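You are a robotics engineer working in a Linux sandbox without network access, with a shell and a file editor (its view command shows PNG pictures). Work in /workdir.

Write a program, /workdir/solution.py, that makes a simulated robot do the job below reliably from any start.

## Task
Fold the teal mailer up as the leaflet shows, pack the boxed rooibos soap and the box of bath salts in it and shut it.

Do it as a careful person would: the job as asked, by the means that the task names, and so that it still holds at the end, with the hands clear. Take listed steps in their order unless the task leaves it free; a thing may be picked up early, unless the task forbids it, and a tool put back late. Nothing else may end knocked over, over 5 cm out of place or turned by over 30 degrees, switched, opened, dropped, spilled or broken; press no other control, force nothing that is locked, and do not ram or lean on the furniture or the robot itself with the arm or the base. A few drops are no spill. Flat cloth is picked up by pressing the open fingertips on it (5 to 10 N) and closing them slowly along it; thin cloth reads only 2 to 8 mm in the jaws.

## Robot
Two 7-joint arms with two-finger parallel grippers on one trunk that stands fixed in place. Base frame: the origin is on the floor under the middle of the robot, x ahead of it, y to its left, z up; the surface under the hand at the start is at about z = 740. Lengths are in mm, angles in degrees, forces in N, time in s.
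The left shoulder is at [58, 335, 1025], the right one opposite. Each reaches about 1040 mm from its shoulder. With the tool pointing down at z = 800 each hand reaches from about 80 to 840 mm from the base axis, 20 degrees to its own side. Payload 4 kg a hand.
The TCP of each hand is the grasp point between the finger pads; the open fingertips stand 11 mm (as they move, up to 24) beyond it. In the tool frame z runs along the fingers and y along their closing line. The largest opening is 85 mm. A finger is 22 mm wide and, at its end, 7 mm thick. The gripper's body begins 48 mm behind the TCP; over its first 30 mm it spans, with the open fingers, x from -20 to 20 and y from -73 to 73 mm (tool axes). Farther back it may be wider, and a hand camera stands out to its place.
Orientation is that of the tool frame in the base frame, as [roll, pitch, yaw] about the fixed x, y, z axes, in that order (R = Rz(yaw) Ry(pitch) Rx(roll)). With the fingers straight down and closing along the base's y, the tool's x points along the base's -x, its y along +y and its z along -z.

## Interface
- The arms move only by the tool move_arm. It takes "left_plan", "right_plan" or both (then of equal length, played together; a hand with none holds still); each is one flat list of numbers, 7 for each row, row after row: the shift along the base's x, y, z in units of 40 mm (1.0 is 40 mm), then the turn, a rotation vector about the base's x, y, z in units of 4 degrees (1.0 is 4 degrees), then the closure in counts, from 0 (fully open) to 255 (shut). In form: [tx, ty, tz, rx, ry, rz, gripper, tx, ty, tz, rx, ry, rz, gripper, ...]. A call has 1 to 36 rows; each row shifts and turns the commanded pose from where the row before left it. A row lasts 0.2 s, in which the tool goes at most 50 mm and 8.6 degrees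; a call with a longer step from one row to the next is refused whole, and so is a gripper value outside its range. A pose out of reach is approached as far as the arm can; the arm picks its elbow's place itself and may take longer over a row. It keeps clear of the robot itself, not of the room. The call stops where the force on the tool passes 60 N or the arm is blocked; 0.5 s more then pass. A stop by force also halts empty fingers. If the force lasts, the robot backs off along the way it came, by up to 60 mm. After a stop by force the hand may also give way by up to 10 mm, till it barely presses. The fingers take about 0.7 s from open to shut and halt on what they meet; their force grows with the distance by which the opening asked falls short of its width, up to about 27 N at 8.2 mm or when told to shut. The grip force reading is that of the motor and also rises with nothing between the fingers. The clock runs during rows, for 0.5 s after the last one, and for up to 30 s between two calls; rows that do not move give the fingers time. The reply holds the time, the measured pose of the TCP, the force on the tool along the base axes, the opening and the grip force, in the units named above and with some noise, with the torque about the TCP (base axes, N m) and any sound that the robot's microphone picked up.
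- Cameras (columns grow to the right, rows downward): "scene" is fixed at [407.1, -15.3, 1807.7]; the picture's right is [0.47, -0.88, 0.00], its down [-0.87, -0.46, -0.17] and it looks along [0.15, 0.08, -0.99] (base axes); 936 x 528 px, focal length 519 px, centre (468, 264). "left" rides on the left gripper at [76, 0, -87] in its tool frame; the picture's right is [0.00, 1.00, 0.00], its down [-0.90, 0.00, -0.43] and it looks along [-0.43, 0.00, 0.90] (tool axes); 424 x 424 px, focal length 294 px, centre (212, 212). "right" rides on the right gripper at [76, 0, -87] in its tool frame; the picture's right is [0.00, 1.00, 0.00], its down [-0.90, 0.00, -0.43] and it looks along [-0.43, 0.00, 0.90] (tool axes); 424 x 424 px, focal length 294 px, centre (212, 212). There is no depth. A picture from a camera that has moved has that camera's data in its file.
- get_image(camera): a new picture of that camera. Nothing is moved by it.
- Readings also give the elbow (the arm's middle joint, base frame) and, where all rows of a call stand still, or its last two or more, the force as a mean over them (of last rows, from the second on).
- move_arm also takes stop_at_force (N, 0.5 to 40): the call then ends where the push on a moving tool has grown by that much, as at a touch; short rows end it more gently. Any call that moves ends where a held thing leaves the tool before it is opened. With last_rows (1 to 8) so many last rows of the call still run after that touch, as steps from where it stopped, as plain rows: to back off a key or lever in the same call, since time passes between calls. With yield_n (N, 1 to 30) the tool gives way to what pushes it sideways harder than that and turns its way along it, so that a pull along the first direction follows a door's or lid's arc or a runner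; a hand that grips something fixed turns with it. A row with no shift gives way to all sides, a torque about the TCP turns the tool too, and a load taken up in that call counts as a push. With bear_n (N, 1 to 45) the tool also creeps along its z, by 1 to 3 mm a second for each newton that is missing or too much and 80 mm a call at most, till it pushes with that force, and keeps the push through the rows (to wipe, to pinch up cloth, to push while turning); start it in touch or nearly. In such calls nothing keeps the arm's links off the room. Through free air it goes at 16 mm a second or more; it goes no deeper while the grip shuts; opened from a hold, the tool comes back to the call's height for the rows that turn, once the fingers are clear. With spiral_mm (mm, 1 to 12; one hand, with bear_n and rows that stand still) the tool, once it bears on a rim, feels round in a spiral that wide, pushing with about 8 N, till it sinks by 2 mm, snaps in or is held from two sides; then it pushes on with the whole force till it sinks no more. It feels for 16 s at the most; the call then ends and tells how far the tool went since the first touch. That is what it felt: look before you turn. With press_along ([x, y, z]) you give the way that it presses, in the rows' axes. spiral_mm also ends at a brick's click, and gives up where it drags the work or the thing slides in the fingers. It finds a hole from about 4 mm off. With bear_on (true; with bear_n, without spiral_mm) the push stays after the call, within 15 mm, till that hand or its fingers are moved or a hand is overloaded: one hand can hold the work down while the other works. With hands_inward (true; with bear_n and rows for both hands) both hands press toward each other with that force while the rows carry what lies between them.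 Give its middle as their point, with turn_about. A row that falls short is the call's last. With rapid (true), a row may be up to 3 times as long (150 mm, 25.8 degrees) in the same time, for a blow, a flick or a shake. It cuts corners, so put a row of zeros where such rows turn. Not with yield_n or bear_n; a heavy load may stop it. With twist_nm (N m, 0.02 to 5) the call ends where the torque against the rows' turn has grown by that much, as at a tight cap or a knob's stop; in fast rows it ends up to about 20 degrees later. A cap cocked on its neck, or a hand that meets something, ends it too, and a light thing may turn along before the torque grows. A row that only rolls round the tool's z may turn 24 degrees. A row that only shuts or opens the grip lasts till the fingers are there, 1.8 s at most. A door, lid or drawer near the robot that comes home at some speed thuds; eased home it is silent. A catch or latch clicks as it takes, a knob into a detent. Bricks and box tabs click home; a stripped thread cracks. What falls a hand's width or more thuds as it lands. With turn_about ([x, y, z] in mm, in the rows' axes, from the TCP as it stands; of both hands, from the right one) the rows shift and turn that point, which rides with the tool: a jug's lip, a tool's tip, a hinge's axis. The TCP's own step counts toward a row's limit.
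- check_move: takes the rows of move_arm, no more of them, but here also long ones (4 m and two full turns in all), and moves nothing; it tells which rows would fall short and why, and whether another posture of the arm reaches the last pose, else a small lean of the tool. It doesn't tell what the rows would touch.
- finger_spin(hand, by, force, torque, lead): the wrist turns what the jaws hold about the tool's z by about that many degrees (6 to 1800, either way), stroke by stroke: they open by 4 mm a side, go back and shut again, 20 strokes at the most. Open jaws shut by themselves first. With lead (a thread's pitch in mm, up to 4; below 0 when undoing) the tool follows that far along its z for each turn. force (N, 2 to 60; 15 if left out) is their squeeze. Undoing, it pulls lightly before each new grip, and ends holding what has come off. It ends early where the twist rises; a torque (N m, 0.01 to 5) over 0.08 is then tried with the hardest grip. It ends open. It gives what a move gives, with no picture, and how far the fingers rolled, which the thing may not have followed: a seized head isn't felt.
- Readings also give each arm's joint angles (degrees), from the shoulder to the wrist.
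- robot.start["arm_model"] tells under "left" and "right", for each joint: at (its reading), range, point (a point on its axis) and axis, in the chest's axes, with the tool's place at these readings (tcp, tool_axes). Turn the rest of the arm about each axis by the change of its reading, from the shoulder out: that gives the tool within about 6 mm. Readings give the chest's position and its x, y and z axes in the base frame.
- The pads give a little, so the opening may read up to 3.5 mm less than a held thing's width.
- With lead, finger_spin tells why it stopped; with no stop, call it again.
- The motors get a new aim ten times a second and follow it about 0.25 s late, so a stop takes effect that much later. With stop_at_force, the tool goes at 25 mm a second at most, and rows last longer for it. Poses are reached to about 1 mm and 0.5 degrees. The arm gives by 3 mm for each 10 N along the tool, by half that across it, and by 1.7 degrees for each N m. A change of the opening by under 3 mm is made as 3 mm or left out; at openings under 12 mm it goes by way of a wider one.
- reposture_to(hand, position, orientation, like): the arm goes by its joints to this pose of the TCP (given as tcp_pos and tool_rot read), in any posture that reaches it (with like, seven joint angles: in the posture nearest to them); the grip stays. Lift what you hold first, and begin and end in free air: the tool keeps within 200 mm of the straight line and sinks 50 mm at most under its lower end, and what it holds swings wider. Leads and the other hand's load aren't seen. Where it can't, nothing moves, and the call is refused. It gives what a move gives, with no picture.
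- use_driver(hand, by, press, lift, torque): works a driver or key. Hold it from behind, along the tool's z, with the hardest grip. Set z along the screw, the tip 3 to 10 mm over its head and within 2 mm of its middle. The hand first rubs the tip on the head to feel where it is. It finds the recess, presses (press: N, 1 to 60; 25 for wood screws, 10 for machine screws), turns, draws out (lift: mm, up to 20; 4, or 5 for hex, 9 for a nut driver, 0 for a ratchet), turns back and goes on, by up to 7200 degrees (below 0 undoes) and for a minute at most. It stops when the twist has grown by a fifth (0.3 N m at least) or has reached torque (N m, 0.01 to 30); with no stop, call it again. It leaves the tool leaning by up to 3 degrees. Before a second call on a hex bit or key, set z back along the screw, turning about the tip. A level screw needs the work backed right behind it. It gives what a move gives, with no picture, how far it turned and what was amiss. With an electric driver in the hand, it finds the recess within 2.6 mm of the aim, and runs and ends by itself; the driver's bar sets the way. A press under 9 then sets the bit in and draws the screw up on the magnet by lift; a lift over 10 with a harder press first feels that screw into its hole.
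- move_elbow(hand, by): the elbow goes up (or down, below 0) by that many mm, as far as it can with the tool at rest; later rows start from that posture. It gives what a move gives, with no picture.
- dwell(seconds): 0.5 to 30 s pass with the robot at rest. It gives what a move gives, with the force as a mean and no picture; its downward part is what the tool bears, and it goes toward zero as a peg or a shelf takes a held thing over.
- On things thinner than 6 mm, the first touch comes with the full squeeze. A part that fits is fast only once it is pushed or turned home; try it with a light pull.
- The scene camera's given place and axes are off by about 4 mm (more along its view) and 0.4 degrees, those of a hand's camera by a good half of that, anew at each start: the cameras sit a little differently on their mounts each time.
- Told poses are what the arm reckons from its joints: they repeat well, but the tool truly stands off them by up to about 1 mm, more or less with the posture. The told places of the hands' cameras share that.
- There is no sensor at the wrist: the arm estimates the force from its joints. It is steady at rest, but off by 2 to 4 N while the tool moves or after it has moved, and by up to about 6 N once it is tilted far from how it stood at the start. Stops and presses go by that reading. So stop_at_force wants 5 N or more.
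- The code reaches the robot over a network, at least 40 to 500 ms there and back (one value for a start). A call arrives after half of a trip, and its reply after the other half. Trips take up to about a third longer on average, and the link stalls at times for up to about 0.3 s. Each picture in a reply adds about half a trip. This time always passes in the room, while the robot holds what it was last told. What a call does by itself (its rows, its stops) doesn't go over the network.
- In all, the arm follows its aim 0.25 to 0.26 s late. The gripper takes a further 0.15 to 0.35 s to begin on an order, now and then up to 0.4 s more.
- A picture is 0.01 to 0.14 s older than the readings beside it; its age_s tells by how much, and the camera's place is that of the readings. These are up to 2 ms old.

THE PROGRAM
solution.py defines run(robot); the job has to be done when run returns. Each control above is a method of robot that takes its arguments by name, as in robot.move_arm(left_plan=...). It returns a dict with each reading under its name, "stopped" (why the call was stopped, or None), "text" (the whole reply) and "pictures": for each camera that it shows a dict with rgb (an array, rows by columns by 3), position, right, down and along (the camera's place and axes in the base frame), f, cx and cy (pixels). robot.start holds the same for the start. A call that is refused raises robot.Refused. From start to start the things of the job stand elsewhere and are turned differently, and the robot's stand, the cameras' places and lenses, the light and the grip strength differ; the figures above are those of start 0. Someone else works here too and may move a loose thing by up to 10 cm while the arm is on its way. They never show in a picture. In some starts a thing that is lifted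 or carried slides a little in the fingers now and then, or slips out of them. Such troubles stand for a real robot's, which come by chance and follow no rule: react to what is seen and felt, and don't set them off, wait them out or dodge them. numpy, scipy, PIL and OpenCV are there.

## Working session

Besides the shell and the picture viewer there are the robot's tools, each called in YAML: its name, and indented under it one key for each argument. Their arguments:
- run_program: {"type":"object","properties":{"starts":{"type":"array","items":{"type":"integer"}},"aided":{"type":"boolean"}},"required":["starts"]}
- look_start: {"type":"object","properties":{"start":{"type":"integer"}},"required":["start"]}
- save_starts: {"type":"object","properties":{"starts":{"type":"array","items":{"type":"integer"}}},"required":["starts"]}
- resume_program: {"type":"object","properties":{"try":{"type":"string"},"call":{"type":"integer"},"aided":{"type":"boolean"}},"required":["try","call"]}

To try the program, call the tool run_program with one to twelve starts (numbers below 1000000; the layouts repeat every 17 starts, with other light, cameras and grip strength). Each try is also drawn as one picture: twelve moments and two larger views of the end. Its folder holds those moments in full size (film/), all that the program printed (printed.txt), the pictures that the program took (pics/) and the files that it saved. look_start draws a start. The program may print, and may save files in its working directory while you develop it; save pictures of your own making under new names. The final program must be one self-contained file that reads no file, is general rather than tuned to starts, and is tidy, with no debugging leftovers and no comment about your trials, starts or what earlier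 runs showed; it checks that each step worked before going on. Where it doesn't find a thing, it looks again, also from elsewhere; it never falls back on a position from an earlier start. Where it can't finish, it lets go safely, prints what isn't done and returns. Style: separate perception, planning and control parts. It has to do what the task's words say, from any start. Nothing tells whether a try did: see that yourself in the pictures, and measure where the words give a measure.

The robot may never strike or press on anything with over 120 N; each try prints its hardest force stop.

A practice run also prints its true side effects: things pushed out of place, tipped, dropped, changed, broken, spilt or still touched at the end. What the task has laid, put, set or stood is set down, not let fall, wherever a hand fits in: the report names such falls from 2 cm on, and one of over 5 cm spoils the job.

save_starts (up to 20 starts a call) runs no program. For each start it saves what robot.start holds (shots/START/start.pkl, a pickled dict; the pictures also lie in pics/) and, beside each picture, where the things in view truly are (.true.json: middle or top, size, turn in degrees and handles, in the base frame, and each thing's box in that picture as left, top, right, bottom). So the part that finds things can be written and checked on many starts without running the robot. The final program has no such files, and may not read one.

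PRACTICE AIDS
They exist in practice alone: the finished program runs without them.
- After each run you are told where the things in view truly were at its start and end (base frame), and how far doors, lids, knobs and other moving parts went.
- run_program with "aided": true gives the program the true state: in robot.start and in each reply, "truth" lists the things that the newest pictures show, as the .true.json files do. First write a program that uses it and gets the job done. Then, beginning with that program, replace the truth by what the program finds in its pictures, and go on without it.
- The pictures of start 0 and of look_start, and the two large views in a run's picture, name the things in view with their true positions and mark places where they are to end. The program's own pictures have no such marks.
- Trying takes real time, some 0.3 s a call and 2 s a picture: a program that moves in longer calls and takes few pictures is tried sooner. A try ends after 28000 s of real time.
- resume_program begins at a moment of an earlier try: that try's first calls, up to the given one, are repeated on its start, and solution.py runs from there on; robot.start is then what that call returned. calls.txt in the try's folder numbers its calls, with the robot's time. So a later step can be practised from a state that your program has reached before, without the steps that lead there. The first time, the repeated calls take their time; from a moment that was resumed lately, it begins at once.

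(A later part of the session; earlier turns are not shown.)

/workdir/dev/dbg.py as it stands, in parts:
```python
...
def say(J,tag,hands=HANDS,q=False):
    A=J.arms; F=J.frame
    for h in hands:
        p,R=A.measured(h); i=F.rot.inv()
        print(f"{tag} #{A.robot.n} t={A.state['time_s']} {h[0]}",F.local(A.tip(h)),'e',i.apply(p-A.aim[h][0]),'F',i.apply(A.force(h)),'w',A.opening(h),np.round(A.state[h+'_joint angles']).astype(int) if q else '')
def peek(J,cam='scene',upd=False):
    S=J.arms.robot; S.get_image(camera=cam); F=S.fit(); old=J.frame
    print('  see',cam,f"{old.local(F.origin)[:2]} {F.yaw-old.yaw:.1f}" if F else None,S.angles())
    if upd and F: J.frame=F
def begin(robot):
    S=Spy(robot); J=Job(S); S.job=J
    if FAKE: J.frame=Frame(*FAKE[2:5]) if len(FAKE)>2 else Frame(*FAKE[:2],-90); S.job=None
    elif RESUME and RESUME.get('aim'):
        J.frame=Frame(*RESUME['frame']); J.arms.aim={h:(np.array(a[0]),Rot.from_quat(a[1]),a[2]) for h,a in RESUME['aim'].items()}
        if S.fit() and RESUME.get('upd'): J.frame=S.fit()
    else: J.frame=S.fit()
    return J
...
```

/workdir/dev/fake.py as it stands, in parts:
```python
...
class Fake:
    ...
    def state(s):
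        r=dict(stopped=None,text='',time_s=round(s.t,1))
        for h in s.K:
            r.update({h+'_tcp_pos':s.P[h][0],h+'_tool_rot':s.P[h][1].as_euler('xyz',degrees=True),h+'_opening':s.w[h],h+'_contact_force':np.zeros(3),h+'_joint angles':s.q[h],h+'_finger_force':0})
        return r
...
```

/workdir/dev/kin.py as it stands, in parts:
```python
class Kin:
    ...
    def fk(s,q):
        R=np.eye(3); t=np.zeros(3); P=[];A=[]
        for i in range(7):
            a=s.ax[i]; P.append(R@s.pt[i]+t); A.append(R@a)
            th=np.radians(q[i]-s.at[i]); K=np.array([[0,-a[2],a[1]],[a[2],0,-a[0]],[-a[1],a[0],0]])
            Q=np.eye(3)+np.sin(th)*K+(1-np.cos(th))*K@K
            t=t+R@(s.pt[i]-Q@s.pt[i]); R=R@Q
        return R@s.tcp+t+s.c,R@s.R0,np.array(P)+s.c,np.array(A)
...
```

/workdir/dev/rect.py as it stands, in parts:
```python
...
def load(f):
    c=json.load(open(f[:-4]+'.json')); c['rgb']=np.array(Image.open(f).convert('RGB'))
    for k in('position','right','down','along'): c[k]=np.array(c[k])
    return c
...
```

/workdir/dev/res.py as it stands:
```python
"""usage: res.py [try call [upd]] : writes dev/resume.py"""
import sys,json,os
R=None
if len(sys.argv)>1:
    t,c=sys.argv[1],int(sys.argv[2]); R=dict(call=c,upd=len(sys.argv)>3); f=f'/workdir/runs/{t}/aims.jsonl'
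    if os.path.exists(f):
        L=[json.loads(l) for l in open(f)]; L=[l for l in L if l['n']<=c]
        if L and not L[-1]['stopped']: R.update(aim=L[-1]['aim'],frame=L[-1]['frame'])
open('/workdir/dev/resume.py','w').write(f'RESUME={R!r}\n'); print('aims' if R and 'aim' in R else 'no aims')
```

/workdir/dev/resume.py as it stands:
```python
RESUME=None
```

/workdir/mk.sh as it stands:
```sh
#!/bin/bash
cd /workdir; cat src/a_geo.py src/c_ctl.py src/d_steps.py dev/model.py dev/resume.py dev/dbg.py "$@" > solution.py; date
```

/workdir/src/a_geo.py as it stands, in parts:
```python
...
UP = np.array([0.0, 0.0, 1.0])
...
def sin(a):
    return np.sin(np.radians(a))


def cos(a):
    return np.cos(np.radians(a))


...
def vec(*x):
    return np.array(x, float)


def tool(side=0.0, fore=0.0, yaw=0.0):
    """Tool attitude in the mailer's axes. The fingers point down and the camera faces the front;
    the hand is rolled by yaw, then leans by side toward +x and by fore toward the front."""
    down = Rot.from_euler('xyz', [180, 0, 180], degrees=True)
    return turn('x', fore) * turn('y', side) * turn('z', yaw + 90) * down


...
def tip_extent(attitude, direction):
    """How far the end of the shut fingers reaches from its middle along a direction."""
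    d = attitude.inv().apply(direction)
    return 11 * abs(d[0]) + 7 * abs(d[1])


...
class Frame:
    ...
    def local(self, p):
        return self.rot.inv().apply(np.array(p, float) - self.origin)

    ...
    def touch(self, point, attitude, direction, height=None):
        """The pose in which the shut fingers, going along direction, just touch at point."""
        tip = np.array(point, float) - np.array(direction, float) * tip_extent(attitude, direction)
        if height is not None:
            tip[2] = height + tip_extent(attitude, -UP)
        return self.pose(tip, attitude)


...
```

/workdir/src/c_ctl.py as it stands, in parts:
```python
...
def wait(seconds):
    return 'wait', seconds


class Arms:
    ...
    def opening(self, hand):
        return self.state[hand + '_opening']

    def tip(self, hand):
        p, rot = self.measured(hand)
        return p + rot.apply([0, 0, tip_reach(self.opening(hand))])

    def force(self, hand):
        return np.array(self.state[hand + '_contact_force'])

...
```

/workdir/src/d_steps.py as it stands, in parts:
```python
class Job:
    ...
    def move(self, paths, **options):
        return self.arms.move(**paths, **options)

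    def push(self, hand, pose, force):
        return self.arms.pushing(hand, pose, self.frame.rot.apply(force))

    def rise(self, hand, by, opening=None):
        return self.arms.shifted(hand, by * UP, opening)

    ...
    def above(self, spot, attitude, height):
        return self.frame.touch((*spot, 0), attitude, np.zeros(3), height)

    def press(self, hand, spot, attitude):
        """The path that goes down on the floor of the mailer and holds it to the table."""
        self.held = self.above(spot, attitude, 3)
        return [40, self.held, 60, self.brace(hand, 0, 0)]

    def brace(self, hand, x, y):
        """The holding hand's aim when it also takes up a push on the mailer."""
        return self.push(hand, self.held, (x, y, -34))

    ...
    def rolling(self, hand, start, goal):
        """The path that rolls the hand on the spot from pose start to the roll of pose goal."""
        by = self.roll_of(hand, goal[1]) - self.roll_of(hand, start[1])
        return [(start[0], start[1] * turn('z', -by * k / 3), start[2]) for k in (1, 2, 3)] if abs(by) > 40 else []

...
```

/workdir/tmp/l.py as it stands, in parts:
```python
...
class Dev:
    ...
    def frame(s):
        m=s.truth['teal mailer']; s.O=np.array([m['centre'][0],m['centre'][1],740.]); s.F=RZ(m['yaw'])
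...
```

```bash
cd /workdir && grep -E "^(push|42|back|over|swap|hold|under|90) " runs/041_start1/printed.txt runs/041_start8/printed.txt | cut -d: -f2| cut -c1-150
cat > dev/e8.py <<'E'
def run(robot):
    J=begin(robot); F=J.frame; S=J.arms.robot
    for spot,holder in(((-6,14),tool(side=30)),((-6,14),tool(side=18)),((-6,25),tool(side=30,yaw=-270))):
        a=J.above(spot,holder,30)
        J.move(dict(right=[J.rise('right',30),*J.rolling('right',J.rise('right',30),a),a,J.above(spot,holder,8)]))
        J.held=J.above(spot,holder,3)
        for f in(10,20,28,34,40):
            J.move(dict(right=[40,J.push('right',J.held,(0,-f/5,-f))]))
            Fs=[J.arms.force('right')]
            for k in range(2): J.move(dict(right=[wait(0.2)])); Fs.append(J.arms.force('right'))
            print(f,'deficit %.1f'%(F.local(J.arms.tip('right'))[2]-3-tip_extent(holder,UP)),*Fs,J.arms.opening('right'),J.arms.state['right_finger_force'])
E
python3 dev/res.py 041_start3 11; ./mk.sh dev/e8.py
```

```text
push #12 t=20.3 l [ -29.4 -133.2   -2.4] e [ -1.5 -10.   -1.4] F [ -1.6 -15.    1.3] w 0.0 
push #12 t=20.3 r [-5.3 14.5  3.5] e [-5.7 11.2 24.1] F [-0.8  8.8 29.4] w 0.0 
42 #13 t=22.8 l [ -28.5 -114.5   38.7] e [-0.2 -5.4 -0.1] F [ -2.8 -10.    1.5] w 0.0 
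42 #13 t=22.8 r [-5.3 14.7  3.5] e [-5.7 11.3 24.1] F [-0.6  8.7 29.5] w 0.0 
back #15 t=25.0 l [ -30.3 -139.2    3.9] e [-0.6  0.9 -0.1] F [-0.8 -1.  -0.2] w 0.0 
over #17 t=28.8 l [-30.  -34.1  35.3] e [-0.1 -2.   1.8] F [-2.  -6.1  6.8] w 0.0 [-37  50 -55 118  38  32 141]
over #17 t=28.8 r [-5.3 14.7  3.5] e [-6.5  8.1 23.6] F [-2.3  5.2 28.3] w 0.0 [ 14  67 -51  84  48  26 108]
push #25 t=41.6 l [-31.4 305.5   1.5] e [-2.4  5.7  2.9] F [1.  9.8 2. ] w 0.0 
push #25 t=41.6 r [ -5.  -21.3   7.1] e [-6.8  3.4 22.1] F [-0.  -0.2 29.5] w 0.0 
under #31 t=60.3 l [-31.1 144.8   4.1] e [-1.1  0.8  0.3] F [-0.5  0.1 -0.4] w 0.0 [ 24  70  52  60 -57  90  22]
90 #33 t=63.0 l [-30.5  71.4  47.9] e [-0.6  1.9 -0. ] F [-1.9  7.7 -4. ] w 0.0 [ 26  65  53  67 -51  97  22]
over #35 t=65.0 l [-30.2  32.5  33.5] e [-0.3  2.9  5. ] F [-2.2  7.5  6.8] w 0.0 [ 26  66  51  71 -50  98  23]
swap #49 t=94.3 l [-30.4  -2.7   5.7] e [ 0.5  3.6 16.4] F [ 1.  -2.6 34. ] w 0.0 [ 43  62  70 116 -80  78 -24]
swap #49 t=94.3 r [189.4  -9.5  99.5] e [-0.5  0.4  0.7] F [-0.1  1.8  1.2] w 0.0 [ 10  36 -22 103 -18  32 -22]
push #64 t=124.8 r [211.5  -2.2  55.8] e [3.2 2.8 5.6] F [10.1  1.9 10.2] w 0.0 [  40   49   -7   78   18   66 -144]
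push #12 t=21.9 l [ -29.8 -132.6   -1.3] e [-1.6 -9.7 -0.4] F [ -0.3 -16.3   3.7] w 0.0 
push #12 t=21.9 r [-5.9 13.5  3.9] e [-5.7 10.6 25.2] F [-1.9  4.8 29.9] w 0.0 
42 #13 t=24.3 l [ -29.7 -118.2   39.6] e [-1.  -9.2  0.7] F [ -1.7 -14.6   7.5] w 0.0 
42 #13 t=24.3 r [-5.9 13.5  3.9] e [-5.7 10.6 25.2] F [-1.9  5.  29.6] w 0.0 
back #15 t=25.8 l [ -30.2 -142.1    3.7] e [-0.5 -2.1 -0.3] F [-0.9 -0.4  1.4] w 0.0 
over #17 t=29.4 l [-30.2 -34.9  36.4] e [-0.4 -2.9  2.8] F [-0.6 -3.1  8.8] w 0.0 [-38  54 -59 112  42  38 140]
over #17 t=29.4 r [-5.8 13.4  3.9] e [-6.6  7.3 24.7] F [-1.6  1.1 29.3] w 0.0 [ 13  70 -54  78  48  31 112]
push #25 t=41.6 l [-30.1 305.7   3. ] e [-1.3  5.5  4.4] F [ 0.9 10.2  1.5] w 0.0 
push #25 t=41.6 r [ -5.5 -22.9   6.7] e [-8.4  2.1 23. ] F [-0.9 -5.5 29.8] w 0.0 
under #31 t=60.4 l [-31.  142.    4.3] e [-0.9 -2.1  0.4] F [-1.4 -0.9  2.1] w 0.0 [ 20  71  48  51 -54  91  17]
90 #33 t=63.0 l [-29.9  69.   48.1] e [ 0.  -0.6  0.2] F [-1.   4.3  0.8] w 0.0 [ 22  67  49  59 -50  99  18]
over #35 t=64.9 l [-29.7  31.9  34.1] e [0.1 2.  5.8] F [-1.   8.1  6.2] w 0.0 [ 23  68  49  63 -49 100  20]
swap #49 t=96.4 l [-30.4  -3.9   5.9] e [ 0.6  2.6 17.1] F [-0.4 -3.6 37.8] w 0.0 [ 40  60  66 111 -78  75 -28]
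swap #49 t=96.4 r [190.3 -11.1  99. ] e [ 0.2 -1.2  0.3] F [-0.7 -0.4 -0.2] w 0.0 [ 14  38 -15  98 -23  37 -17]
push #64 t=125.0 r [211.3  -2.8  55.3] e [3.5 2.4 5.4] F [ 8.5 -0.2 10.3] w 0.0 [  42   51   -1   72   13   67 -138]
aims
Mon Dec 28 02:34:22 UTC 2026
```

resume_program:
  try: "041_start3"
  call: 11
  aided: true

```text
start 3: the program ran to its end; ended at 75 s after 48 calls; force stops 0; side effects: gift mailer is still touched; gift mailer front is still touched; picture: runs/042_start3/film.png
truly, at the start (base frame, mm): teal mailer middle [437.0, 169.0, 741.0], turned -82.0 degrees; boxed rooibos soap middle [461.0, -201.0, 757.0], turned -135.0 degrees; teal mailer inside top [441.0, 170.0, 743.0], turned -82.0 degrees; box of bath salts middle [526.0, -266.0, 757.0], turned -135.0 degrees; teal mailer left back ear middle [508.0, 302.0, 741.0], turned to 0.0 degrees (shut 90.0, open 0.0); teal mailer left lid wing middle [599.0, 305.0, 741.0], turned to 0.0 degrees (shut 90.0, open 0.0); toiletries board middle [494.0, -233.0, 744.0], turned -135.0 degrees; teal mailer back wall middle [527.0, 182.0, 741.0], turned to -0.0 degrees (shut 90.0, open 0.0); teal mailer lid middle [615.0, 196.0, 741.0], turned to -0.0 degrees (shut 90.0, open 0.0); teal mailer left outer wall middle [418.0, 298.0, 741.0], turned to -0.0 degrees (shut 90.0, open 0.0); teal mailer left wall top middle [413.0, 332.0, 741.0], turned to 0.0 degrees (shut 90.0, open 0.0); teal mailer left inner wall middle [408.0, 366.0, 741.0], turned to 0.0 degrees (shut 90.0, open 0.0); teal mailer tuck flap middle [699.0, 208.0, 741.0], turned to -0.0 degrees (shut 90.0, open 0.0); teal mailer left front ear middle [331.0, 276.0, 741.0], turned to -0.0 degrees (shut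 90.0, open 0.0); teal mailer right inner wall middle [467.0, -28.0, 741.0], turned to 0.0 degrees (shut 90.0, open 0.0); teal mailer right lid wing middle [632.0, 86.0, 741.0], turned to 0.0 degrees (shut 90.0, open 0.0)
truly, at the end (base frame, mm): teal mailer middle [456.0, 184.0, 741.0], turned -90.0 degrees; boxed rooibos soap middle [461.0, -201.0, 757.0], turned -135.0 degrees; teal mailer inside top [460.0, 184.0, 743.0], turned -90.0 degrees; box of bath salts middle [526.0, -266.0, 757.0], turned -135.0 degrees; teal mailer front wall middle [366.0, 184.0, 742.0], turned to 0.1 degrees (shut 90.0, open 0.0); teal mailer back wall middle [547.0, 184.0, 741.0], turned to 0.0 degrees (shut 90.0, open 0.0); teal mailer left front ear middle [367.0, 305.0, 742.0], turned to 0.0 degrees (shut 90.0, open 0.0); teal mailer right outer wall middle [457.0, 54.0, 741.0], turned to 0.0 degrees (shut 90.0, open 0.0); teal mailer left outer wall middle [456.0, 314.0, 742.0], turned to 0.1 degrees (shut 90.0, open 0.0); teal mailer right back ear middle [546.0, 63.0, 741.0], turned to 0.0 degrees (shut 90.0, open 0.0); teal mailer left back ear middle [545.0, 306.0, 742.0], turned to 0.2 degrees (shut 90.0, open 0.0); teal mailer lid middle [636.0, 185.0, 742.0], turned to -0.0 degrees (shut 90.0, open 0.0); teal mailer right front ear middle [368.0, 63.0, 742.0], turned to 0.2 degrees (shut 90.0, open 0.0); teal mailer left wall top middle [456.0, 349.0, 742.0], turned to 0.0 degrees (shut 90.0, open 0.0); teal mailer right lid wing middle [637.0, 74.0, 742.0], turned to 0.0 degrees (shut 90.0, open 0.0); teal mailer left lid wing middle [636.0, 295.0, 742.0], turned to 0.0 degrees (shut 90.0, open 0.0)
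truly, parts that move: teal mailer left back ear turns from 90 (shut) to 0 (open) degrees: 0 at the start, 0 to 0.2 on the way, 0.2 at the end; teal mailer left lid wing turns from 90 (shut) to 0 (open) degrees: 0 at the start, 0 to 0 on the way, 0 at the end; teal mailer back wall turns from 90 (shut) to 0 (open) degrees: -0 at the start, -0 to -0 on the way, 0 at the end; teal mailer lid turns from 90 (shut) to 0 (open) degrees: -0 at the start, -0.1 to -0 on the way, -0 at the end; teal mailer left outer wall turns from 90 (shut) to 0 (open) degrees: -0 at the start, -0 to 0.1 on the way, 0.1 at the end; teal mailer left wall top turns from 90 (shut) to 0 (open) degrees: 0 at the start, 0 to 0 on the way, 0 at the end; teal mailer left inner wall turns from 90 (shut) to 0 (open) degrees: 0 at the start, 0 to 0 on the way, 0 at the end; teal mailer tuck flap turns from 90 (shut) to 0 (open) degrees: -0 at the start, -0 to -0 on the way, -0 at the end
10 deficit -2.4 [ 3.7 -1.   6.2] [ 3.7 -0.9  5.9] [ 3.7 -1.   5.8] 0.0 18.7
20 deficit -3.0 [ 6.6  0.2 12.4] [ 6.5  0.2 12.8] [ 6.5  0.2 12.7] 0.0 18.8
28 deficit -3.2 [ 6.8  1.8 19.1] [ 6.8  1.8 19.3] [ 6.8  1.6 19.4] 0.0 18.8
34 deficit -3.3 [ 7.5  1.8 26.1] [ 7.4  1.9 26.3] [ 7.5  1.8 26.3] 0.0 18.9
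40 deficit -3.3 [ 7.8  2.3 32. ] [ 7.8  2.3 32.3] [ 7.7  2.4 32.3] 0.0 18.7
10 deficit -1.9 [3.2 0.  5.4] [ 3.2 -0.1  5.3] [3.2 0.  5.2] 0.0 19.3
20 deficit -2.3 [ 6.  -0.6 15.3] [ 6.  -0.8 15.5] [ 6.1 -0.6 15.4] 0.0 18.8
28 deficit -2.3 [ 6.4 -1.6 22.5] [ 6.5 -1.7 22.5] [ 6.6 -1.7 22.6] 0.0 18.6
34 deficit -2.4 [ 7.8 -2.  27.4] [ 7.8 -2.  27.4] [ 7.9 -2.  27.4] 0.0 18.7
40 deficit -2.4 [ 8.3 -1.2 33.6] [ 8.4 -1.2 33.8] [ 8.5 -1.3 34. ] 0.0 18.7
10 deficit -0.5 [ 2.5 -0.3  6.2] [ 2.3 -0.4  6.6] [ 2.4 -0.6  6.5] 0.0 15.8
20 deficit -0.6 [ 4.5 -1.6 14.4] [ 4.6 -1.5 14.4] [ 4.4 -1.4 14.5] 0.0 16.1
28 deficit -0.6 [ 6.4 -1.7 21.9] [ 6.4 -1.7 22.1] [ 6.4 -1.8 21.9] 0.0 15.9
34 deficit -0.5 [ 7.  -3.3 27.6] [ 6.9 -3.6 28. ] [ 6.7 -3.4 27.9] 0.0 15.9
40 deficit -0.5 [ 7.5 -4.9 34.6] [ 7.4 -4.8 34.7] [ 7.4 -4.9 34.7] 0.0 15.9
```

```bash
cd /workdir && cat > dev/e8.py <<'E'
def run(robot):
    J=begin(robot); F=J.frame; S=J.arms.robot; self=J
    x=-30
    def on_wall(a, force=0, lap=12, back=0):
        attitude = tool()
        out, normal = vec(0, -cos(a), sin(a)), vec(0, sin(a), cos(a))
        point = vec(x, -59 - back, 1.5) + (62.5 if a < 90 else 48) * out - 1.5 * normal
        height = min(46, point[2] - lap) if a < 90 else point[2]
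        return self.push('left', F.touch(point, attitude, (0, 1, 0), height), -force * out + min(4, a / 3) * normal)
    for a,lap in((3,2),(6,1),(9,1),(12,1),(15,1),(18,1),(24,1),(30,1)):
        ok=J.move(dict(left=[30,on_wall(a,18,lap)])); say(J,str(a)); 
        if not ok: break
        peek(J)
E
python3 dev/res.py 041_start3 12; ./mk.sh dev/e8.py; cat runs/041_start3/calls.txt | cut -c1-150 | sed -n 10,16p
```

```text
aims
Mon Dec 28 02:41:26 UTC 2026
10 12.8 s get_image
11 16.9 s move_arm
12 20.0 s move_arm
13 21.8 s move_arm
14 22.2 s get_image
15 23.9 s move_arm
16 24.3 s get_image
```

resume_program:
  try: "041_start3"
  call: 12
  aided: true

```text
start 3: the program ran to its end; ended at 21 s after 1 calls; force stops 1, the hardest at 60 N; side effects: gift mailer is still touched; picture: runs/043_start3/film.png
truly, at the start (base frame, mm): teal mailer middle [437.0, 169.0, 741.0], turned -82.0 degrees; boxed rooibos soap middle [461.0, -201.0, 757.0], turned -135.0 degrees; teal mailer inside top [441.0, 170.0, 743.0], turned -82.0 degrees; box of bath salts middle [526.0, -266.0, 757.0], turned -135.0 degrees; teal mailer left back ear middle [508.0, 302.0, 741.0], turned to 0.0 degrees (shut 90.0, open 0.0); teal mailer left lid wing middle [599.0, 305.0, 741.0], turned to 0.0 degrees (shut 90.0, open 0.0); toiletries board middle [494.0, -233.0, 744.0], turned -135.0 degrees; teal mailer back wall middle [527.0, 182.0, 741.0], turned to -0.0 degrees (shut 90.0, open 0.0); teal mailer lid middle [615.0, 196.0, 741.0], turned to -0.0 degrees (shut 90.0, open 0.0); teal mailer left outer wall middle [418.0, 298.0, 741.0], turned to -0.0 degrees (shut 90.0, open 0.0); teal mailer left wall top middle [413.0, 332.0, 741.0], turned to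 0.0 degrees (shut 90.0, open 0.0); teal mailer left inner wall middle [408.0, 366.0, 741.0], turned to 0.0 degrees (shut 90.0, open 0.0); teal mailer tuck flap middle [699.0, 208.0, 741.0], turned to -0.0 degrees (shut 90.0, open 0.0); teal mailer left front ear middle [331.0, 276.0, 741.0], turned to -0.0 degrees (shut 90.0, open 0.0); teal mailer right inner wall middle [467.0, -28.0, 741.0], turned to 0.0 degrees (shut 90.0, open 0.0); teal mailer right lid wing middle [632.0, 86.0, 741.0], turned to 0.0 degrees (shut 90.0, open 0.0)
truly, at the end (base frame, mm): teal mailer middle [467.0, 190.0, 741.0], turned -91.0 degrees; boxed rooibos soap middle [461.0, -201.0, 757.0], turned -135.0 degrees; teal mailer inside top [471.0, 190.0, 743.0], turned -91.0 degrees; box of bath salts middle [526.0, -266.0, 757.0], turned -135.0 degrees; teal mailer front wall middle [377.0, 192.0, 742.0], turned to 0.4 degrees (shut 90.0, open 0.0); teal mailer back wall middle [558.0, 189.0, 742.0], turned to 0.0 degrees (shut 90.0, open 0.0); teal mailer left front ear middle [379.0, 313.0, 742.0], turned to 0.2 degrees (shut 90.0, open 0.0); teal mailer right outer wall middle [465.0, 60.0, 742.0], turned to 0.2 degrees (shut 90.0, open 0.0); teal mailer left outer wall middle [469.0, 320.0, 742.0], turned to 0.3 degrees (shut 90.0, open 0.0); teal mailer left back ear middle [558.0, 310.0, 742.0], turned to 0.3 degrees (shut 90.0, open 0.0); teal mailer right front ear middle [376.0, 70.0, 742.0], turned to 0.2 degrees (shut 90.0, open 0.0); teal mailer right wall top middle [465.0, 26.0, 742.0], turned to -0.0 degrees (shut 90.0, open 0.0); teal mailer lid middle [647.0, 188.0, 742.0], turned to -0.0 degrees (shut 90.0, open 0.0); teal mailer left wall top middle [469.0, 355.0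, 742.0], turned to -0.0 degrees (shut 90.0, open 0.0); teal mailer right inner wall middle [464.0, -9.0, 742.0], turned to -0.0 degrees (shut 90.0, open 0.0); teal mailer right lid wing middle [646.0, 78.0, 742.0], turned to 0.0 degrees (shut 90.0, open 0.0)
truly, parts that move: teal mailer left back ear turns from 90 (shut) to 0 (open) degrees: 0 at the start, 0 to 0.3 on the way, 0.3 at the end; teal mailer left lid wing turns from 90 (shut) to 0 (open) degrees: 0 at the start, 0 to 0 on the way, 0 at the end; teal mailer back wall turns from 90 (shut) to 0 (open) degrees: -0 at the start, -0 to -0 on the way, 0 at the end; teal mailer lid turns from 90 (shut) to 0 (open) degrees: -0 at the start, -0 to -0 on the way, -0 at the end; teal mailer left outer wall turns from 90 (shut) to 0 (open) degrees: -0 at the start, -0 to 0.3 on the way, 0.3 at the end; teal mailer left wall top turns from 90 (shut) to 0 (open) degrees: 0 at the start, 0 to 0 on the way, -0 at the end; teal mailer left inner wall turns from 90 (shut) to 0 (open) degrees: 0 at the start, 0 to 0 on the way, 0 at the end; teal mailer tuck flap turns from 90 (shut) to 0 (open) degrees: -0 at the start, -0 to -0 on the way, -0 at the end
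  TXT ['stopped in row 1 (right hand): the force on the tool passed its limit at 60 N (the readings are from after the stop); the commanded pose is now the measured one']
3 #13 t=21.3 l [ -29.6 -131.3   -0. ] e [0. 0. 0.] F [-1.1  0.3  2.8] w 0.0 
3 #13 t=21.3 r [-5.9 13.9  4.7] e [0. 0. 0.] F [0.3 0.1 1.8] w 0.0
```

```bash
cd /workdir && cat > dev/e8.py <<'E'
def run(robot):
    J=begin(robot); S=J.arms.robot; self=J
    x=-30
    def on_wall(a, force=0, lap=12, back=0):
        attitude = tool()
        out, normal = vec(0, -cos(a), sin(a)), vec(0, sin(a), cos(a))
        point = vec(x, -59 - back, 1.5) + (62.5 if a < 90 else 48) * out - 1.5 * normal
        height = min(46, point[2] - lap) if a < 90 else point[2]
        return self.push('left', J.frame.touch(point, attitude, (0, 1, 0), height), -force * out + min(4, a / 3) * normal)
    for spot,holder,sh in(((-6,14),tool(side=30),12),((-6,25),tool(side=30,yaw=-270),7),((-6,25),tool(side=30,yaw=-270),12)):
        a=J.above(spot,holder,30); print('---',spot,sh)
        J.move(dict(right=[J.rise('right',30),*J.rolling('right',J.rise('right',30),a),a,J.above(spot,holder,8)]))
        peek(J,upd=True)
        J.move(dict(right=J.press('right',spot,holder),left=[40,on_wall(0,0,1.5,4),20,on_wall(0,0,1.5,1),wait(0.6)]))
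        say(J,'held')
        J.move(dict(left=[5,on_wall(0,17,1.5)],right=[5*sh/17,J.brace('right',0,-sh)]))
        for k in range(3): say(J,'push'); J.move(dict(left=[wait(0.4)]))
        peek(J)
        J.move(dict(left=[15,on_wall(3,17,1.5),30,on_wall(12,18,1)])); say(J,'12'); peek(J)
        J.move(dict(left=[30,on_wall(3,17,1.5),on_wall(0,17,1.5),10,on_wall(0,0,1.5,5)],right=[wait(0.8),7,J.brace('right',0,0)]))
E
python3 dev/res.py 041_start3 11; ./mk.sh dev/e8.py; grep -B1 -A3 "^42 " runs/041_start[18]/printed.txt | grep see
```

```text
aims
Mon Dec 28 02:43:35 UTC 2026
runs/041_start1/printed.txt-  see scene [-0.1  0.3] -0.2 fw=46
runs/041_start1/printed.txt-  see scene [-0.1  0.3] -0.2 fw=19
runs/041_start8/printed.txt-  see scene [ 0.  -0.1] -0.0 fw=40
runs/041_start8/printed.txt-  see scene [ 0.  -0.1] -0.0 fw=16
```

resume_program:
  try: "041_start3"
  call: 11
  aided: true

```text
start 3: the program ran to its end; ended at 75 s after 33 calls; force stops 0; side effects: gift mailer is still touched; picture: runs/044_start3/film.png
truly, at the start (base frame, mm): teal mailer middle [437.0, 169.0, 741.0], turned -82.0 degrees; boxed rooibos soap middle [461.0, -201.0, 757.0], turned -135.0 degrees; teal mailer inside top [441.0, 170.0, 743.0], turned -82.0 degrees; box of bath salts middle [526.0, -266.0, 757.0], turned -135.0 degrees; teal mailer left back ear middle [508.0, 302.0, 741.0], turned to 0.0 degrees (shut 90.0, open 0.0); teal mailer left lid wing middle [599.0, 305.0, 741.0], turned to 0.0 degrees (shut 90.0, open 0.0); toiletries board middle [494.0, -233.0, 744.0], turned -135.0 degrees; teal mailer back wall middle [527.0, 182.0, 741.0], turned to -0.0 degrees (shut 90.0, open 0.0); teal mailer lid middle [615.0, 196.0, 741.0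], turned to -0.0 degrees (shut 90.0, open 0.0); teal mailer left outer wall middle [418.0, 298.0, 741.0], turned to -0.0 degrees (shut 90.0, open 0.0); teal mailer left wall top middle [413.0, 332.0, 741.0], turned to 0.0 degrees (shut 90.0, open 0.0); teal mailer left inner wall middle [408.0, 366.0, 741.0], turned to 0.0 degrees (shut 90.0, open 0.0); teal mailer tuck flap middle [699.0, 208.0, 741.0], turned to -0.0 degrees (shut 90.0, open 0.0); teal mailer left front ear middle [331.0, 276.0, 741.0], turned to -0.0 degrees (shut 90.0, open 0.0); teal mailer right inner wall middle [467.0, -28.0, 741.0], turned to 0.0 degrees (shut 90.0, open 0.0); teal mailer right lid wing middle [632.0, 86.0, 741.0], turned to 0.0 degrees (shut 90.0, open 0.0)
truly, at the end (base frame, mm): teal mailer middle [460.0, 185.0, 741.0], turned -90.0 degrees; teal mailer inside top [464.0, 185.0, 743.0], turned -90.0 degrees; box of bath salts middle [526.0, -266.0, 757.0], turned -135.0 degrees; teal mailer front wall middle [370.0, 185.0, 742.0], turned to 0.0 degrees (shut 90.0, open 0.0); teal mailer back wall middle [551.0, 185.0, 741.0], turned to 0.0 degrees (shut 90.0, open 0.0); teal mailer left front ear middle [371.0, 306.0, 742.0], turned to 0.0 degrees (shut 90.0, open 0.0); teal mailer right outer wall middle [460.0, 55.0, 741.0], turned to 0.0 degrees (shut 90.0, open 0.0); teal mailer left outer wall middle [461.0, 315.0, 742.0], turned to 0.1 degrees (shut 90.0, open 0.0); teal mailer left back ear middle [550.0, 306.0, 742.0], turned to 0.1 degrees (shut 90.0, open 0.0); teal mailer right front ear middle [371.0, 64.0, 742.0], turned to 0.0 degrees (shut 90.0, open 0.0); teal mailer lid middle [640.0, 185.0, 742.0], turned to -0.0 degrees (shut 90.0, open 0.0); teal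 mailer right wall top middle [460.0, 20.0, 742.0], turned to 0.0 degrees (shut 90.0, open 0.0); teal mailer left wall top middle [461.0, 350.0, 742.0], turned to 0.0 degrees (shut 90.0, open 0.0); teal mailer right lid wing middle [640.0, 75.0, 742.0], turned to 0.0 degrees (shut 90.0, open 0.0); teal mailer right inner wall middle [460.0, -14.0, 742.0], turned to -0.0 degrees (shut 90.0, open 0.0); teal mailer left lid wing middle [641.0, 295.0, 742.0], turned to 0.0 degrees (shut 90.0, open 0.0)
truly, parts that move: teal mailer left back ear turns from 90 (shut) to 0 (open) degrees: 0 at the start, 0 to 0.1 on the way, 0.1 at the end; teal mailer left lid wing turns from 90 (shut) to 0 (open) degrees: 0 at the start, 0 to 0 on the way, 0 at the end; teal mailer back wall turns from 90 (shut) to 0 (open) degrees: -0 at the start, -0 to -0 on the way, 0 at the end; teal mailer lid turns from 90 (shut) to 0 (open) degrees: -0 at the start, -0 to -0 on the way, -0 at the end; teal mailer left outer wall turns from 90 (shut) to 0 (open) degrees: -0 at the start, -0 to 0.1 on the way, 0.1 at the end; teal mailer left wall top turns from 90 (shut) to 0 (open) degrees: 0 at the start, 0 to 0 on the way, 0 at the end; teal mailer left inner wall turns from 90 (shut) to 0 (open) degrees: 0 at the start, 0 to 0 on the way, 0 at the end; teal mailer tuck flap turns from 90 (shut) to 0 (open) degrees: -0 at the start, -0 to -0 on the way, -0 at the end
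.  24.2] F [-1.4 14.9 27.1] w 0.0 
push #16 t=26.0 l [ -29.8 -132.6   -0.3] e [-0.6 -9.5 -0. ] F [  0.6 -15.7   5.7] w 0.0 
push #16 t=26.0 r [-5.7 13.7  2.9] e [-6.  14.  24.2] F [-1.4 14.8 27.2] w 0.0 
push #17 t=27.2 l [ -29.8 -132.6   -0.3] e [-0.6 -9.5 -0. ] F [  0.6 -15.7   5.8] w 0.0 
push #17 t=27.2 r [-5.7 13.7  2.9] e [-6.  14.  24.2] F [-1.2 14.7 27. ] w 0.0 
  see scene [-0.  0.] -0.0 
12 #20 t=30.8 l [ -29.8 -131.1   11.4] e [ -0.8 -10.   -2.1] F [ -1.5 -16.2   0.1] w 0.0 
12 #20 t=30.8 r [-5.8 13.6  3.2] e [-6.1 13.9 24.5] F [-1.2 14.4 27.1] w 0.0 
  see scene [-0.1 -0. ] -0.0 fw=10
--- (-6, 25) 7
  see scene [ 3.1 -2. ] -0.0 
held #25 t=42.3 l [ -29.9 -135.4   -0.4] e [ 0.1 -1.9  1.1] F [-2.2 -1.5  3.4] w 0.0 
held #25 t=42.3 r [-6.4 25.   7.9] e [-5.8  5.4 25.1] F [ 0.5  2.7 29.2] w 0.0 
push #26 t=46.7 l [ -29.3 -132.7   -0.1] e [-0.2 -9.6  0.2] F [ -1.2 -14.4   4.8] w 0.0 
push #26 t=46.7 r [-6.3 25.1  7.9] e [-4.  12.  25.9] F [-0.9 10.8 26.2] w 0.0 
push #27 t=48.0 l [ -29.3 -132.6   -0.1] e [-0.2 -9.5  0.2] F [ -1.2 -14.3   4.7] w 0.0 
push #27 t=48.0 r [-6.3 25.1  7.9] e [-4.  12.  25.9] F [-0.8 10.7 26.4] w 0.0 
push #28 t=49.3 l [ -29.3 -132.6   -0.1] e [-0.2 -9.5  0.2] F [ -1.1 -14.3   4.6] w 0.0 
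push #28 t=49.3 r [-6.3 25.1  7.9] e [-4.  12.  25.9] F [-0.9 10.8 26.3] w 0.0 
  see scene [-0. -0.] 0.0 
12 #31 t=52.8 l [ -29.3 -131.6   10.6] e [ -0.2 -10.4  -2.8] F [ -0.3 -15.7  -0.9] w 0.0 
12 #31 t=52.8 r [-6.3 25.1  7.9] e [-4.  12.  25.9] F [-0.7 10.7 26.4] w 0.0 
  see scene [ 0. -0.] -0.0 fw=10
--- (-6, 25) 12
  see scene [ 2.  -1.9] -0.0 
held #36 t=60.3 l [ -30.2 -135.8   -0.2] e [-0.1 -2.3  1.3] F [-1.6 -1.3  7.6] w 0.0 
held #36 t=60.3 r [-6.7 23.6  7.9] e [-6.1  4.  24.9] F [-0.   0.9 26.2] w 0.0 
push #37 t=64.8 l [ -28.7 -132.4   -0. ] e [ 0.5 -9.4  0.3] F [ -2.1 -12.7   8.2] w 0.0 
push #37 t=64.8 r [-6.9 23.5  7.6] e [-3.7 15.1 26.1] F [ 1.9 12.4 25.8] w 0.0 
push #38 t=66.0 l [ -28.7 -132.4   -0.1] e [ 0.5 -9.4  0.2] F [ -2.1 -12.7   8.4] w 0.0 
push #38 t=66.0 r [-7.  23.5  7.6] e [-3.7 15.1 26.1] F [ 1.9 12.3 25.8] w 0.0 
push #39 t=67.3 l [ -28.7 -132.4   -0.1] e [ 0.5 -9.4  0.2] F [ -1.9 -12.5   8.3] w 0.0 
push #39 t=67.3 r [-7.  23.4  7.6] e [-3.7 15.1 26.1] F [ 2.  12.3 25.9] w 0.0 
  see scene [-0.  0.] -0.0 
12 #42 t=70.8 l [ -28.8 -131.5   11.2] e [  0.3 -10.4  -2.2] F [ -0.8 -12.2  -0.1] w 0.0 
12 #42 t=70.8 r [-6.9 23.4  7.6] e [-3.7 15.1 26.1] F [ 2.  12.3 26. ] w 0.0 
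  see scene [-0.1  0.1] -0.1 fw=10
```

```bash
cd /workdir && cut -c1-140 runs/044_start3/printed.txt | head -30
```

```text
--- (-6, 14) 12
  see scene [-0.  0.] -0.0 
held #14 t=20.8 l [ -30.  -134.5   -0.4] e [-0.  -1.   1.1] F [ 0.5 -1.9  3.7] w 0.0 
held #14 t=20.8 r [-5.9 13.8  2.9] e [-7.3  4.4 22.3] F [-1.5  3.1 25.9] w 0.0 
push #15 t=24.7 l [ -29.8 -132.6   -0.3] e [-0.6 -9.5 -0. ] F [  0.6 -15.7   5.6] w 0.0 
push #15 t=24.7 r [-5.7 13.7  3. ] e [-6.  14.  24.2] F [-1.4 14.9 27.1] w 0.0 
push #16 t=26.0 l [ -29.8 -132.6   -0.3] e [-0.6 -9.5 -0. ] F [  0.6 -15.7   5.7] w 0.0 
push #16 t=26.0 r [-5.7 13.7  2.9] e [-6.  14.  24.2] F [-1.4 14.8 27.2] w 0.0 
push #17 t=27.2 l [ -29.8 -132.6   -0.3] e [-0.6 -9.5 -0. ] F [  0.6 -15.7   5.8] w 0.0 
push #17 t=27.2 r [-5.7 13.7  2.9] e [-6.  14.  24.2] F [-1.2 14.7 27. ] w 0.0 
  see scene [-0.  0.] -0.0 
12 #20 t=30.8 l [ -29.8 -131.1   11.4] e [ -0.8 -10.   -2.1] F [ -1.5 -16.2   0.1] w 0.0 
12 #20 t=30.8 r [-5.8 13.6  3.2] e [-6.1 13.9 24.5] F [-1.2 14.4 27.1] w 0.0 
  see scene [-0.1 -0. ] -0.0 fw=10
--- (-6, 25) 7
  see scene [ 3.1 -2. ] -0.0 
held #25 t=42.3 l [ -29.9 -135.4   -0.4] e [ 0.1 -1.9  1.1] F [-2.2 -1.5  3.4] w 0.0 
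held #25 t=42.3 r [-6.4 25.   7.9] e [-5.8  5.4 25.1] F [ 0.5  2.7 29.2] w 0.0 
push #26 t=46.7 l [ -29.3 -132.7   -0.1] e [-0.2 -9.6  0.2] F [ -1.2 -14.4   4.8] w 0.0 
push #26 t=46.7 r [-6.3 25.1  7.9] e [-4.  12.  25.9] F [-0.9 10.8 26.2] w 0.0 
push #27 t=48.0 l [ -29.3 -132.6   -0.1] e [-0.2 -9.5  0.2] F [ -1.2 -14.3   4.7] w 0.0 
push #27 t=48.0 r [-6.3 25.1  7.9] e [-4.  12.  25.9] F [-0.8 10.7 26.4] w 0.0 
push #28 t=49.3 l [ -29.3 -132.6   -0.1] e [-0.2 -9.5  0.2] F [ -1.1 -14.3   4.6] w 0.0 
push #28 t=49.3 r [-6.3 25.1  7.9] e [-4.  12.  25.9] F [-0.9 10.8 26.3] w 0.0 
  see scene [-0. -0.] 0.0 
12 #31 t=52.8 l [ -29.3 -131.6   10.6] e [ -0.2 -10.4  -2.8] F [ -0.3 -15.7  -0.9] w 0.0 
12 #31 t=52.8 r [-6.3 25.1  7.9] e [-4.  12.  25.9] F [-0.7 10.7 26.4] w 0.0 
  see scene [ 0. -0.] -0.0 fw=10
--- (-6, 25) 12
  see scene [ 2.  -1.9] -0.0 
```

```bash
cd /workdir && cat > /tmp/k.py <<'E'
import pickle,numpy as np
from scipy.spatial.transform import Rotation as Rot
exec(open('/workdir/dev/kin.py').read())
np.set_printoptions(precision=0,suppress=True)
st=pickle.load(open('/workdir/shots/1/start.pkl','rb'))
K={h:Kin(st,h) for h in('left','right')}
def show(l,r):
    P={}
    for h,q in(('left',l),('right',r)):
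        x,Q,p,A=K[h].fk(np.array(q,float)); P[h]=np.array([p[1],p[3],p[5],p[6],x]); print(h,*P[h])
    for i,a in enumerate(['upper','fore','wrist','hand']):
        print(a,[int(min(np.linalg.norm(P['left'][i]*(1-s)+P['left'][i+1]*s-P['right'][j]*(1-t)-P['right'][j+1]*t) for s in np.linspace(0,1,11) for t in np.linspace(0,1,11))) for j in range(4)])
show([43,62,70,116,-80,78,-24],[27,52,-34,82,35,62,-70])
show([40,60,66,111,-78,75,-28],[33,56,-27,70,31,72,-64])
E
python3 /tmp/k.py; grep -E "^(hold|lifted|100|swap|clamp)" runs/03[0-3]_start0/printed.txt runs/039_start3/printed.txt runs/027_start0/printed.txt | cut -c1-200; grep TXT runs/039_start[13]/printed.txt | grep "other arm" | cut -c1-200
```

```text
left [  64.  334. 1025.] [ 340.   82. 1217.] [ 466.  324. 1062.] [469. 271. 903.] [471. 226. 768.]
right [  62. -335. 1025.] [ 356. -186. 1287.] [ 445.   60. 1113.] [445.  41. 947.] [446.  25. 806.]
upper [277, 131, 149, 291]
fore [277, 128, 128, 255]
wrist [568, 267, 234, 234]
hand [607, 298, 232, 205]
left [  63.  334. 1025.] [ 347.  101. 1230.] [ 491.  327. 1065.] [495. 273. 907.] [499. 228. 772.]
right [  63. -335. 1025.] [ 354. -146. 1262.] [ 475.   99. 1107.] [472.  61. 944.] [469.  29. 805.]
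upper [249, 141, 177, 313]
fore [249, 129, 129, 259]
wrist [530, 229, 215, 216]
hand [567, 265, 213, 202]
runs/030_start0/printed.txt:hold #92 t=183.7 l [-229.6   -2.7   98.9] e [ 0.4 -0.8 -1.1] F [ 0.3 -2.6 -0.2] w 0.0 [ 26  44  56  97 -40  62 -47]
runs/030_start0/printed.txt:hold #92 t=183.7 r [ 29.3 -11.2   5.7] e [-4.3  6.9 21. ] F [-1.5  1.5 26.3] w 0.0 [ 63  65  54  78 -76  65 -82]
runs/030_start0/printed.txt:lifted #100 t=197.2 l [-73.6  -4.   65.9] e [-0.3 -1.  -1. ] F [0.  0.1 0. ] w 0.0 [ 39  45  50  99 -45  58 -61]
runs/031_start0/printed.txt:100 #101 t=200.8 l [-163.8  -28.4   40. ] e [ 2.9 -0.9 -0.5] F [ 3.1 -2.3  0.5] w 3.3 
runs/031_start0/printed.txt:lifted #103 t=205.5 l [-95.9 -27.3 109.7] e [-0.5  0.4 -1. ] F [-1.9 -3.8 -9.6] w 3.3 [ 49  40  47  97 -16  57   0]
runs/039_start3/printed.txt:swap #45 t=100.5 l [-29.3  -3.8   5.4] e [ 1.9  2.3 15.1] F [ 1.7 -4.6 35.6] w 0.0 [ 32  48  47 117 -70  57 -28]
runs/039_start3/printed.txt:swap #45 t=100.5 r [189.5  -9.9 100.5] e [-0.6  0.   1.8] F [-0.5  1.6 -1.8] w 0.0 [ 10  35 -22 105 -18  31 -23]
runs/039_start3/printed.txt:100 #65 t=144.6 r [163.5 -23.4  63.2] e [-1.9  3.1 22.9] F [ 9.2 -5.2 36.8] w 0.0 
runs/039_start3/printed.txt:lifted #68 t=148.8 r [143.7 -28.6  84.1] e [0. 0. 0.] F [-0.2 -0.7 -1.5] w 0.0 [ 67  53  34  70 -16  74 -37]
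runs/039_start3/printed.txt:clamp #74 t=161.7 l [-93.   -6.3  29.2] e [  5.5  -4.1 -16. ] F [-0.4  0.6  0.9] w 16.3 [ 43  47  58 114 -53  51 -45]
runs/039_start3/printed.txt:hold #90 t=196.8 l [-43.4  63.9 100.3] e [ 0.2 -0.2  0.3] F [-1.3  1.2 -0.5] w 0.0 [ 31  46  61  96 -44  65 -48]
runs/039_start3/printed.txt:hold #90 t=196.8 r [ 30.8 -11.6   6. ] e [-4.9  4.3 18.7] F [-1.3  3.5 16.8] w 0.0 [  66   66   35   58  -54   55 -115]
runs/039_start3/printed.txt:100 #100 t=216.8 l [-163.2  -28.6   41. ] e [ 3.2 -0.6  0.2] F [ 3.9 -0.8  0.4] w 2.9 
runs/039_start3/printed.txt:lifted #102 t=222.0 l [-94.5 -27.7 111. ] e [ 1.  -0.1  0.4] F [-2.9 -1.  -6.7] w 3.2 [ 38  33  55 114 -18  43  25]
runs/039_start1/printed.txt:  TXT ['right hand out of reach, approached as far as the arm can: row 3 (row 3: the arm would meet the other arm; short by 6.0 mm and 6.0 degrees)']
runs/039_start1/printed.txt:  TXT ['right hand out of reach, approached as far as the arm can: row 1 (row 1: the arm would meet the other arm; short by 10.0 mm and 5.0 degrees)']
runs/039_start1/printed.txt:  TXT ['right hand out of reach, approached as far as the arm can: row 1 (row 1: the arm would meet the other arm; short by 16.0 mm and 1.0 degrees)']
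runs/039_start3/printed.txt:  TXT ['right hand out of reach, approached as far as the arm can: row 3 (row 3: the arm would meet the other arm; short by 5.0 mm and 0.0 degrees)']
```

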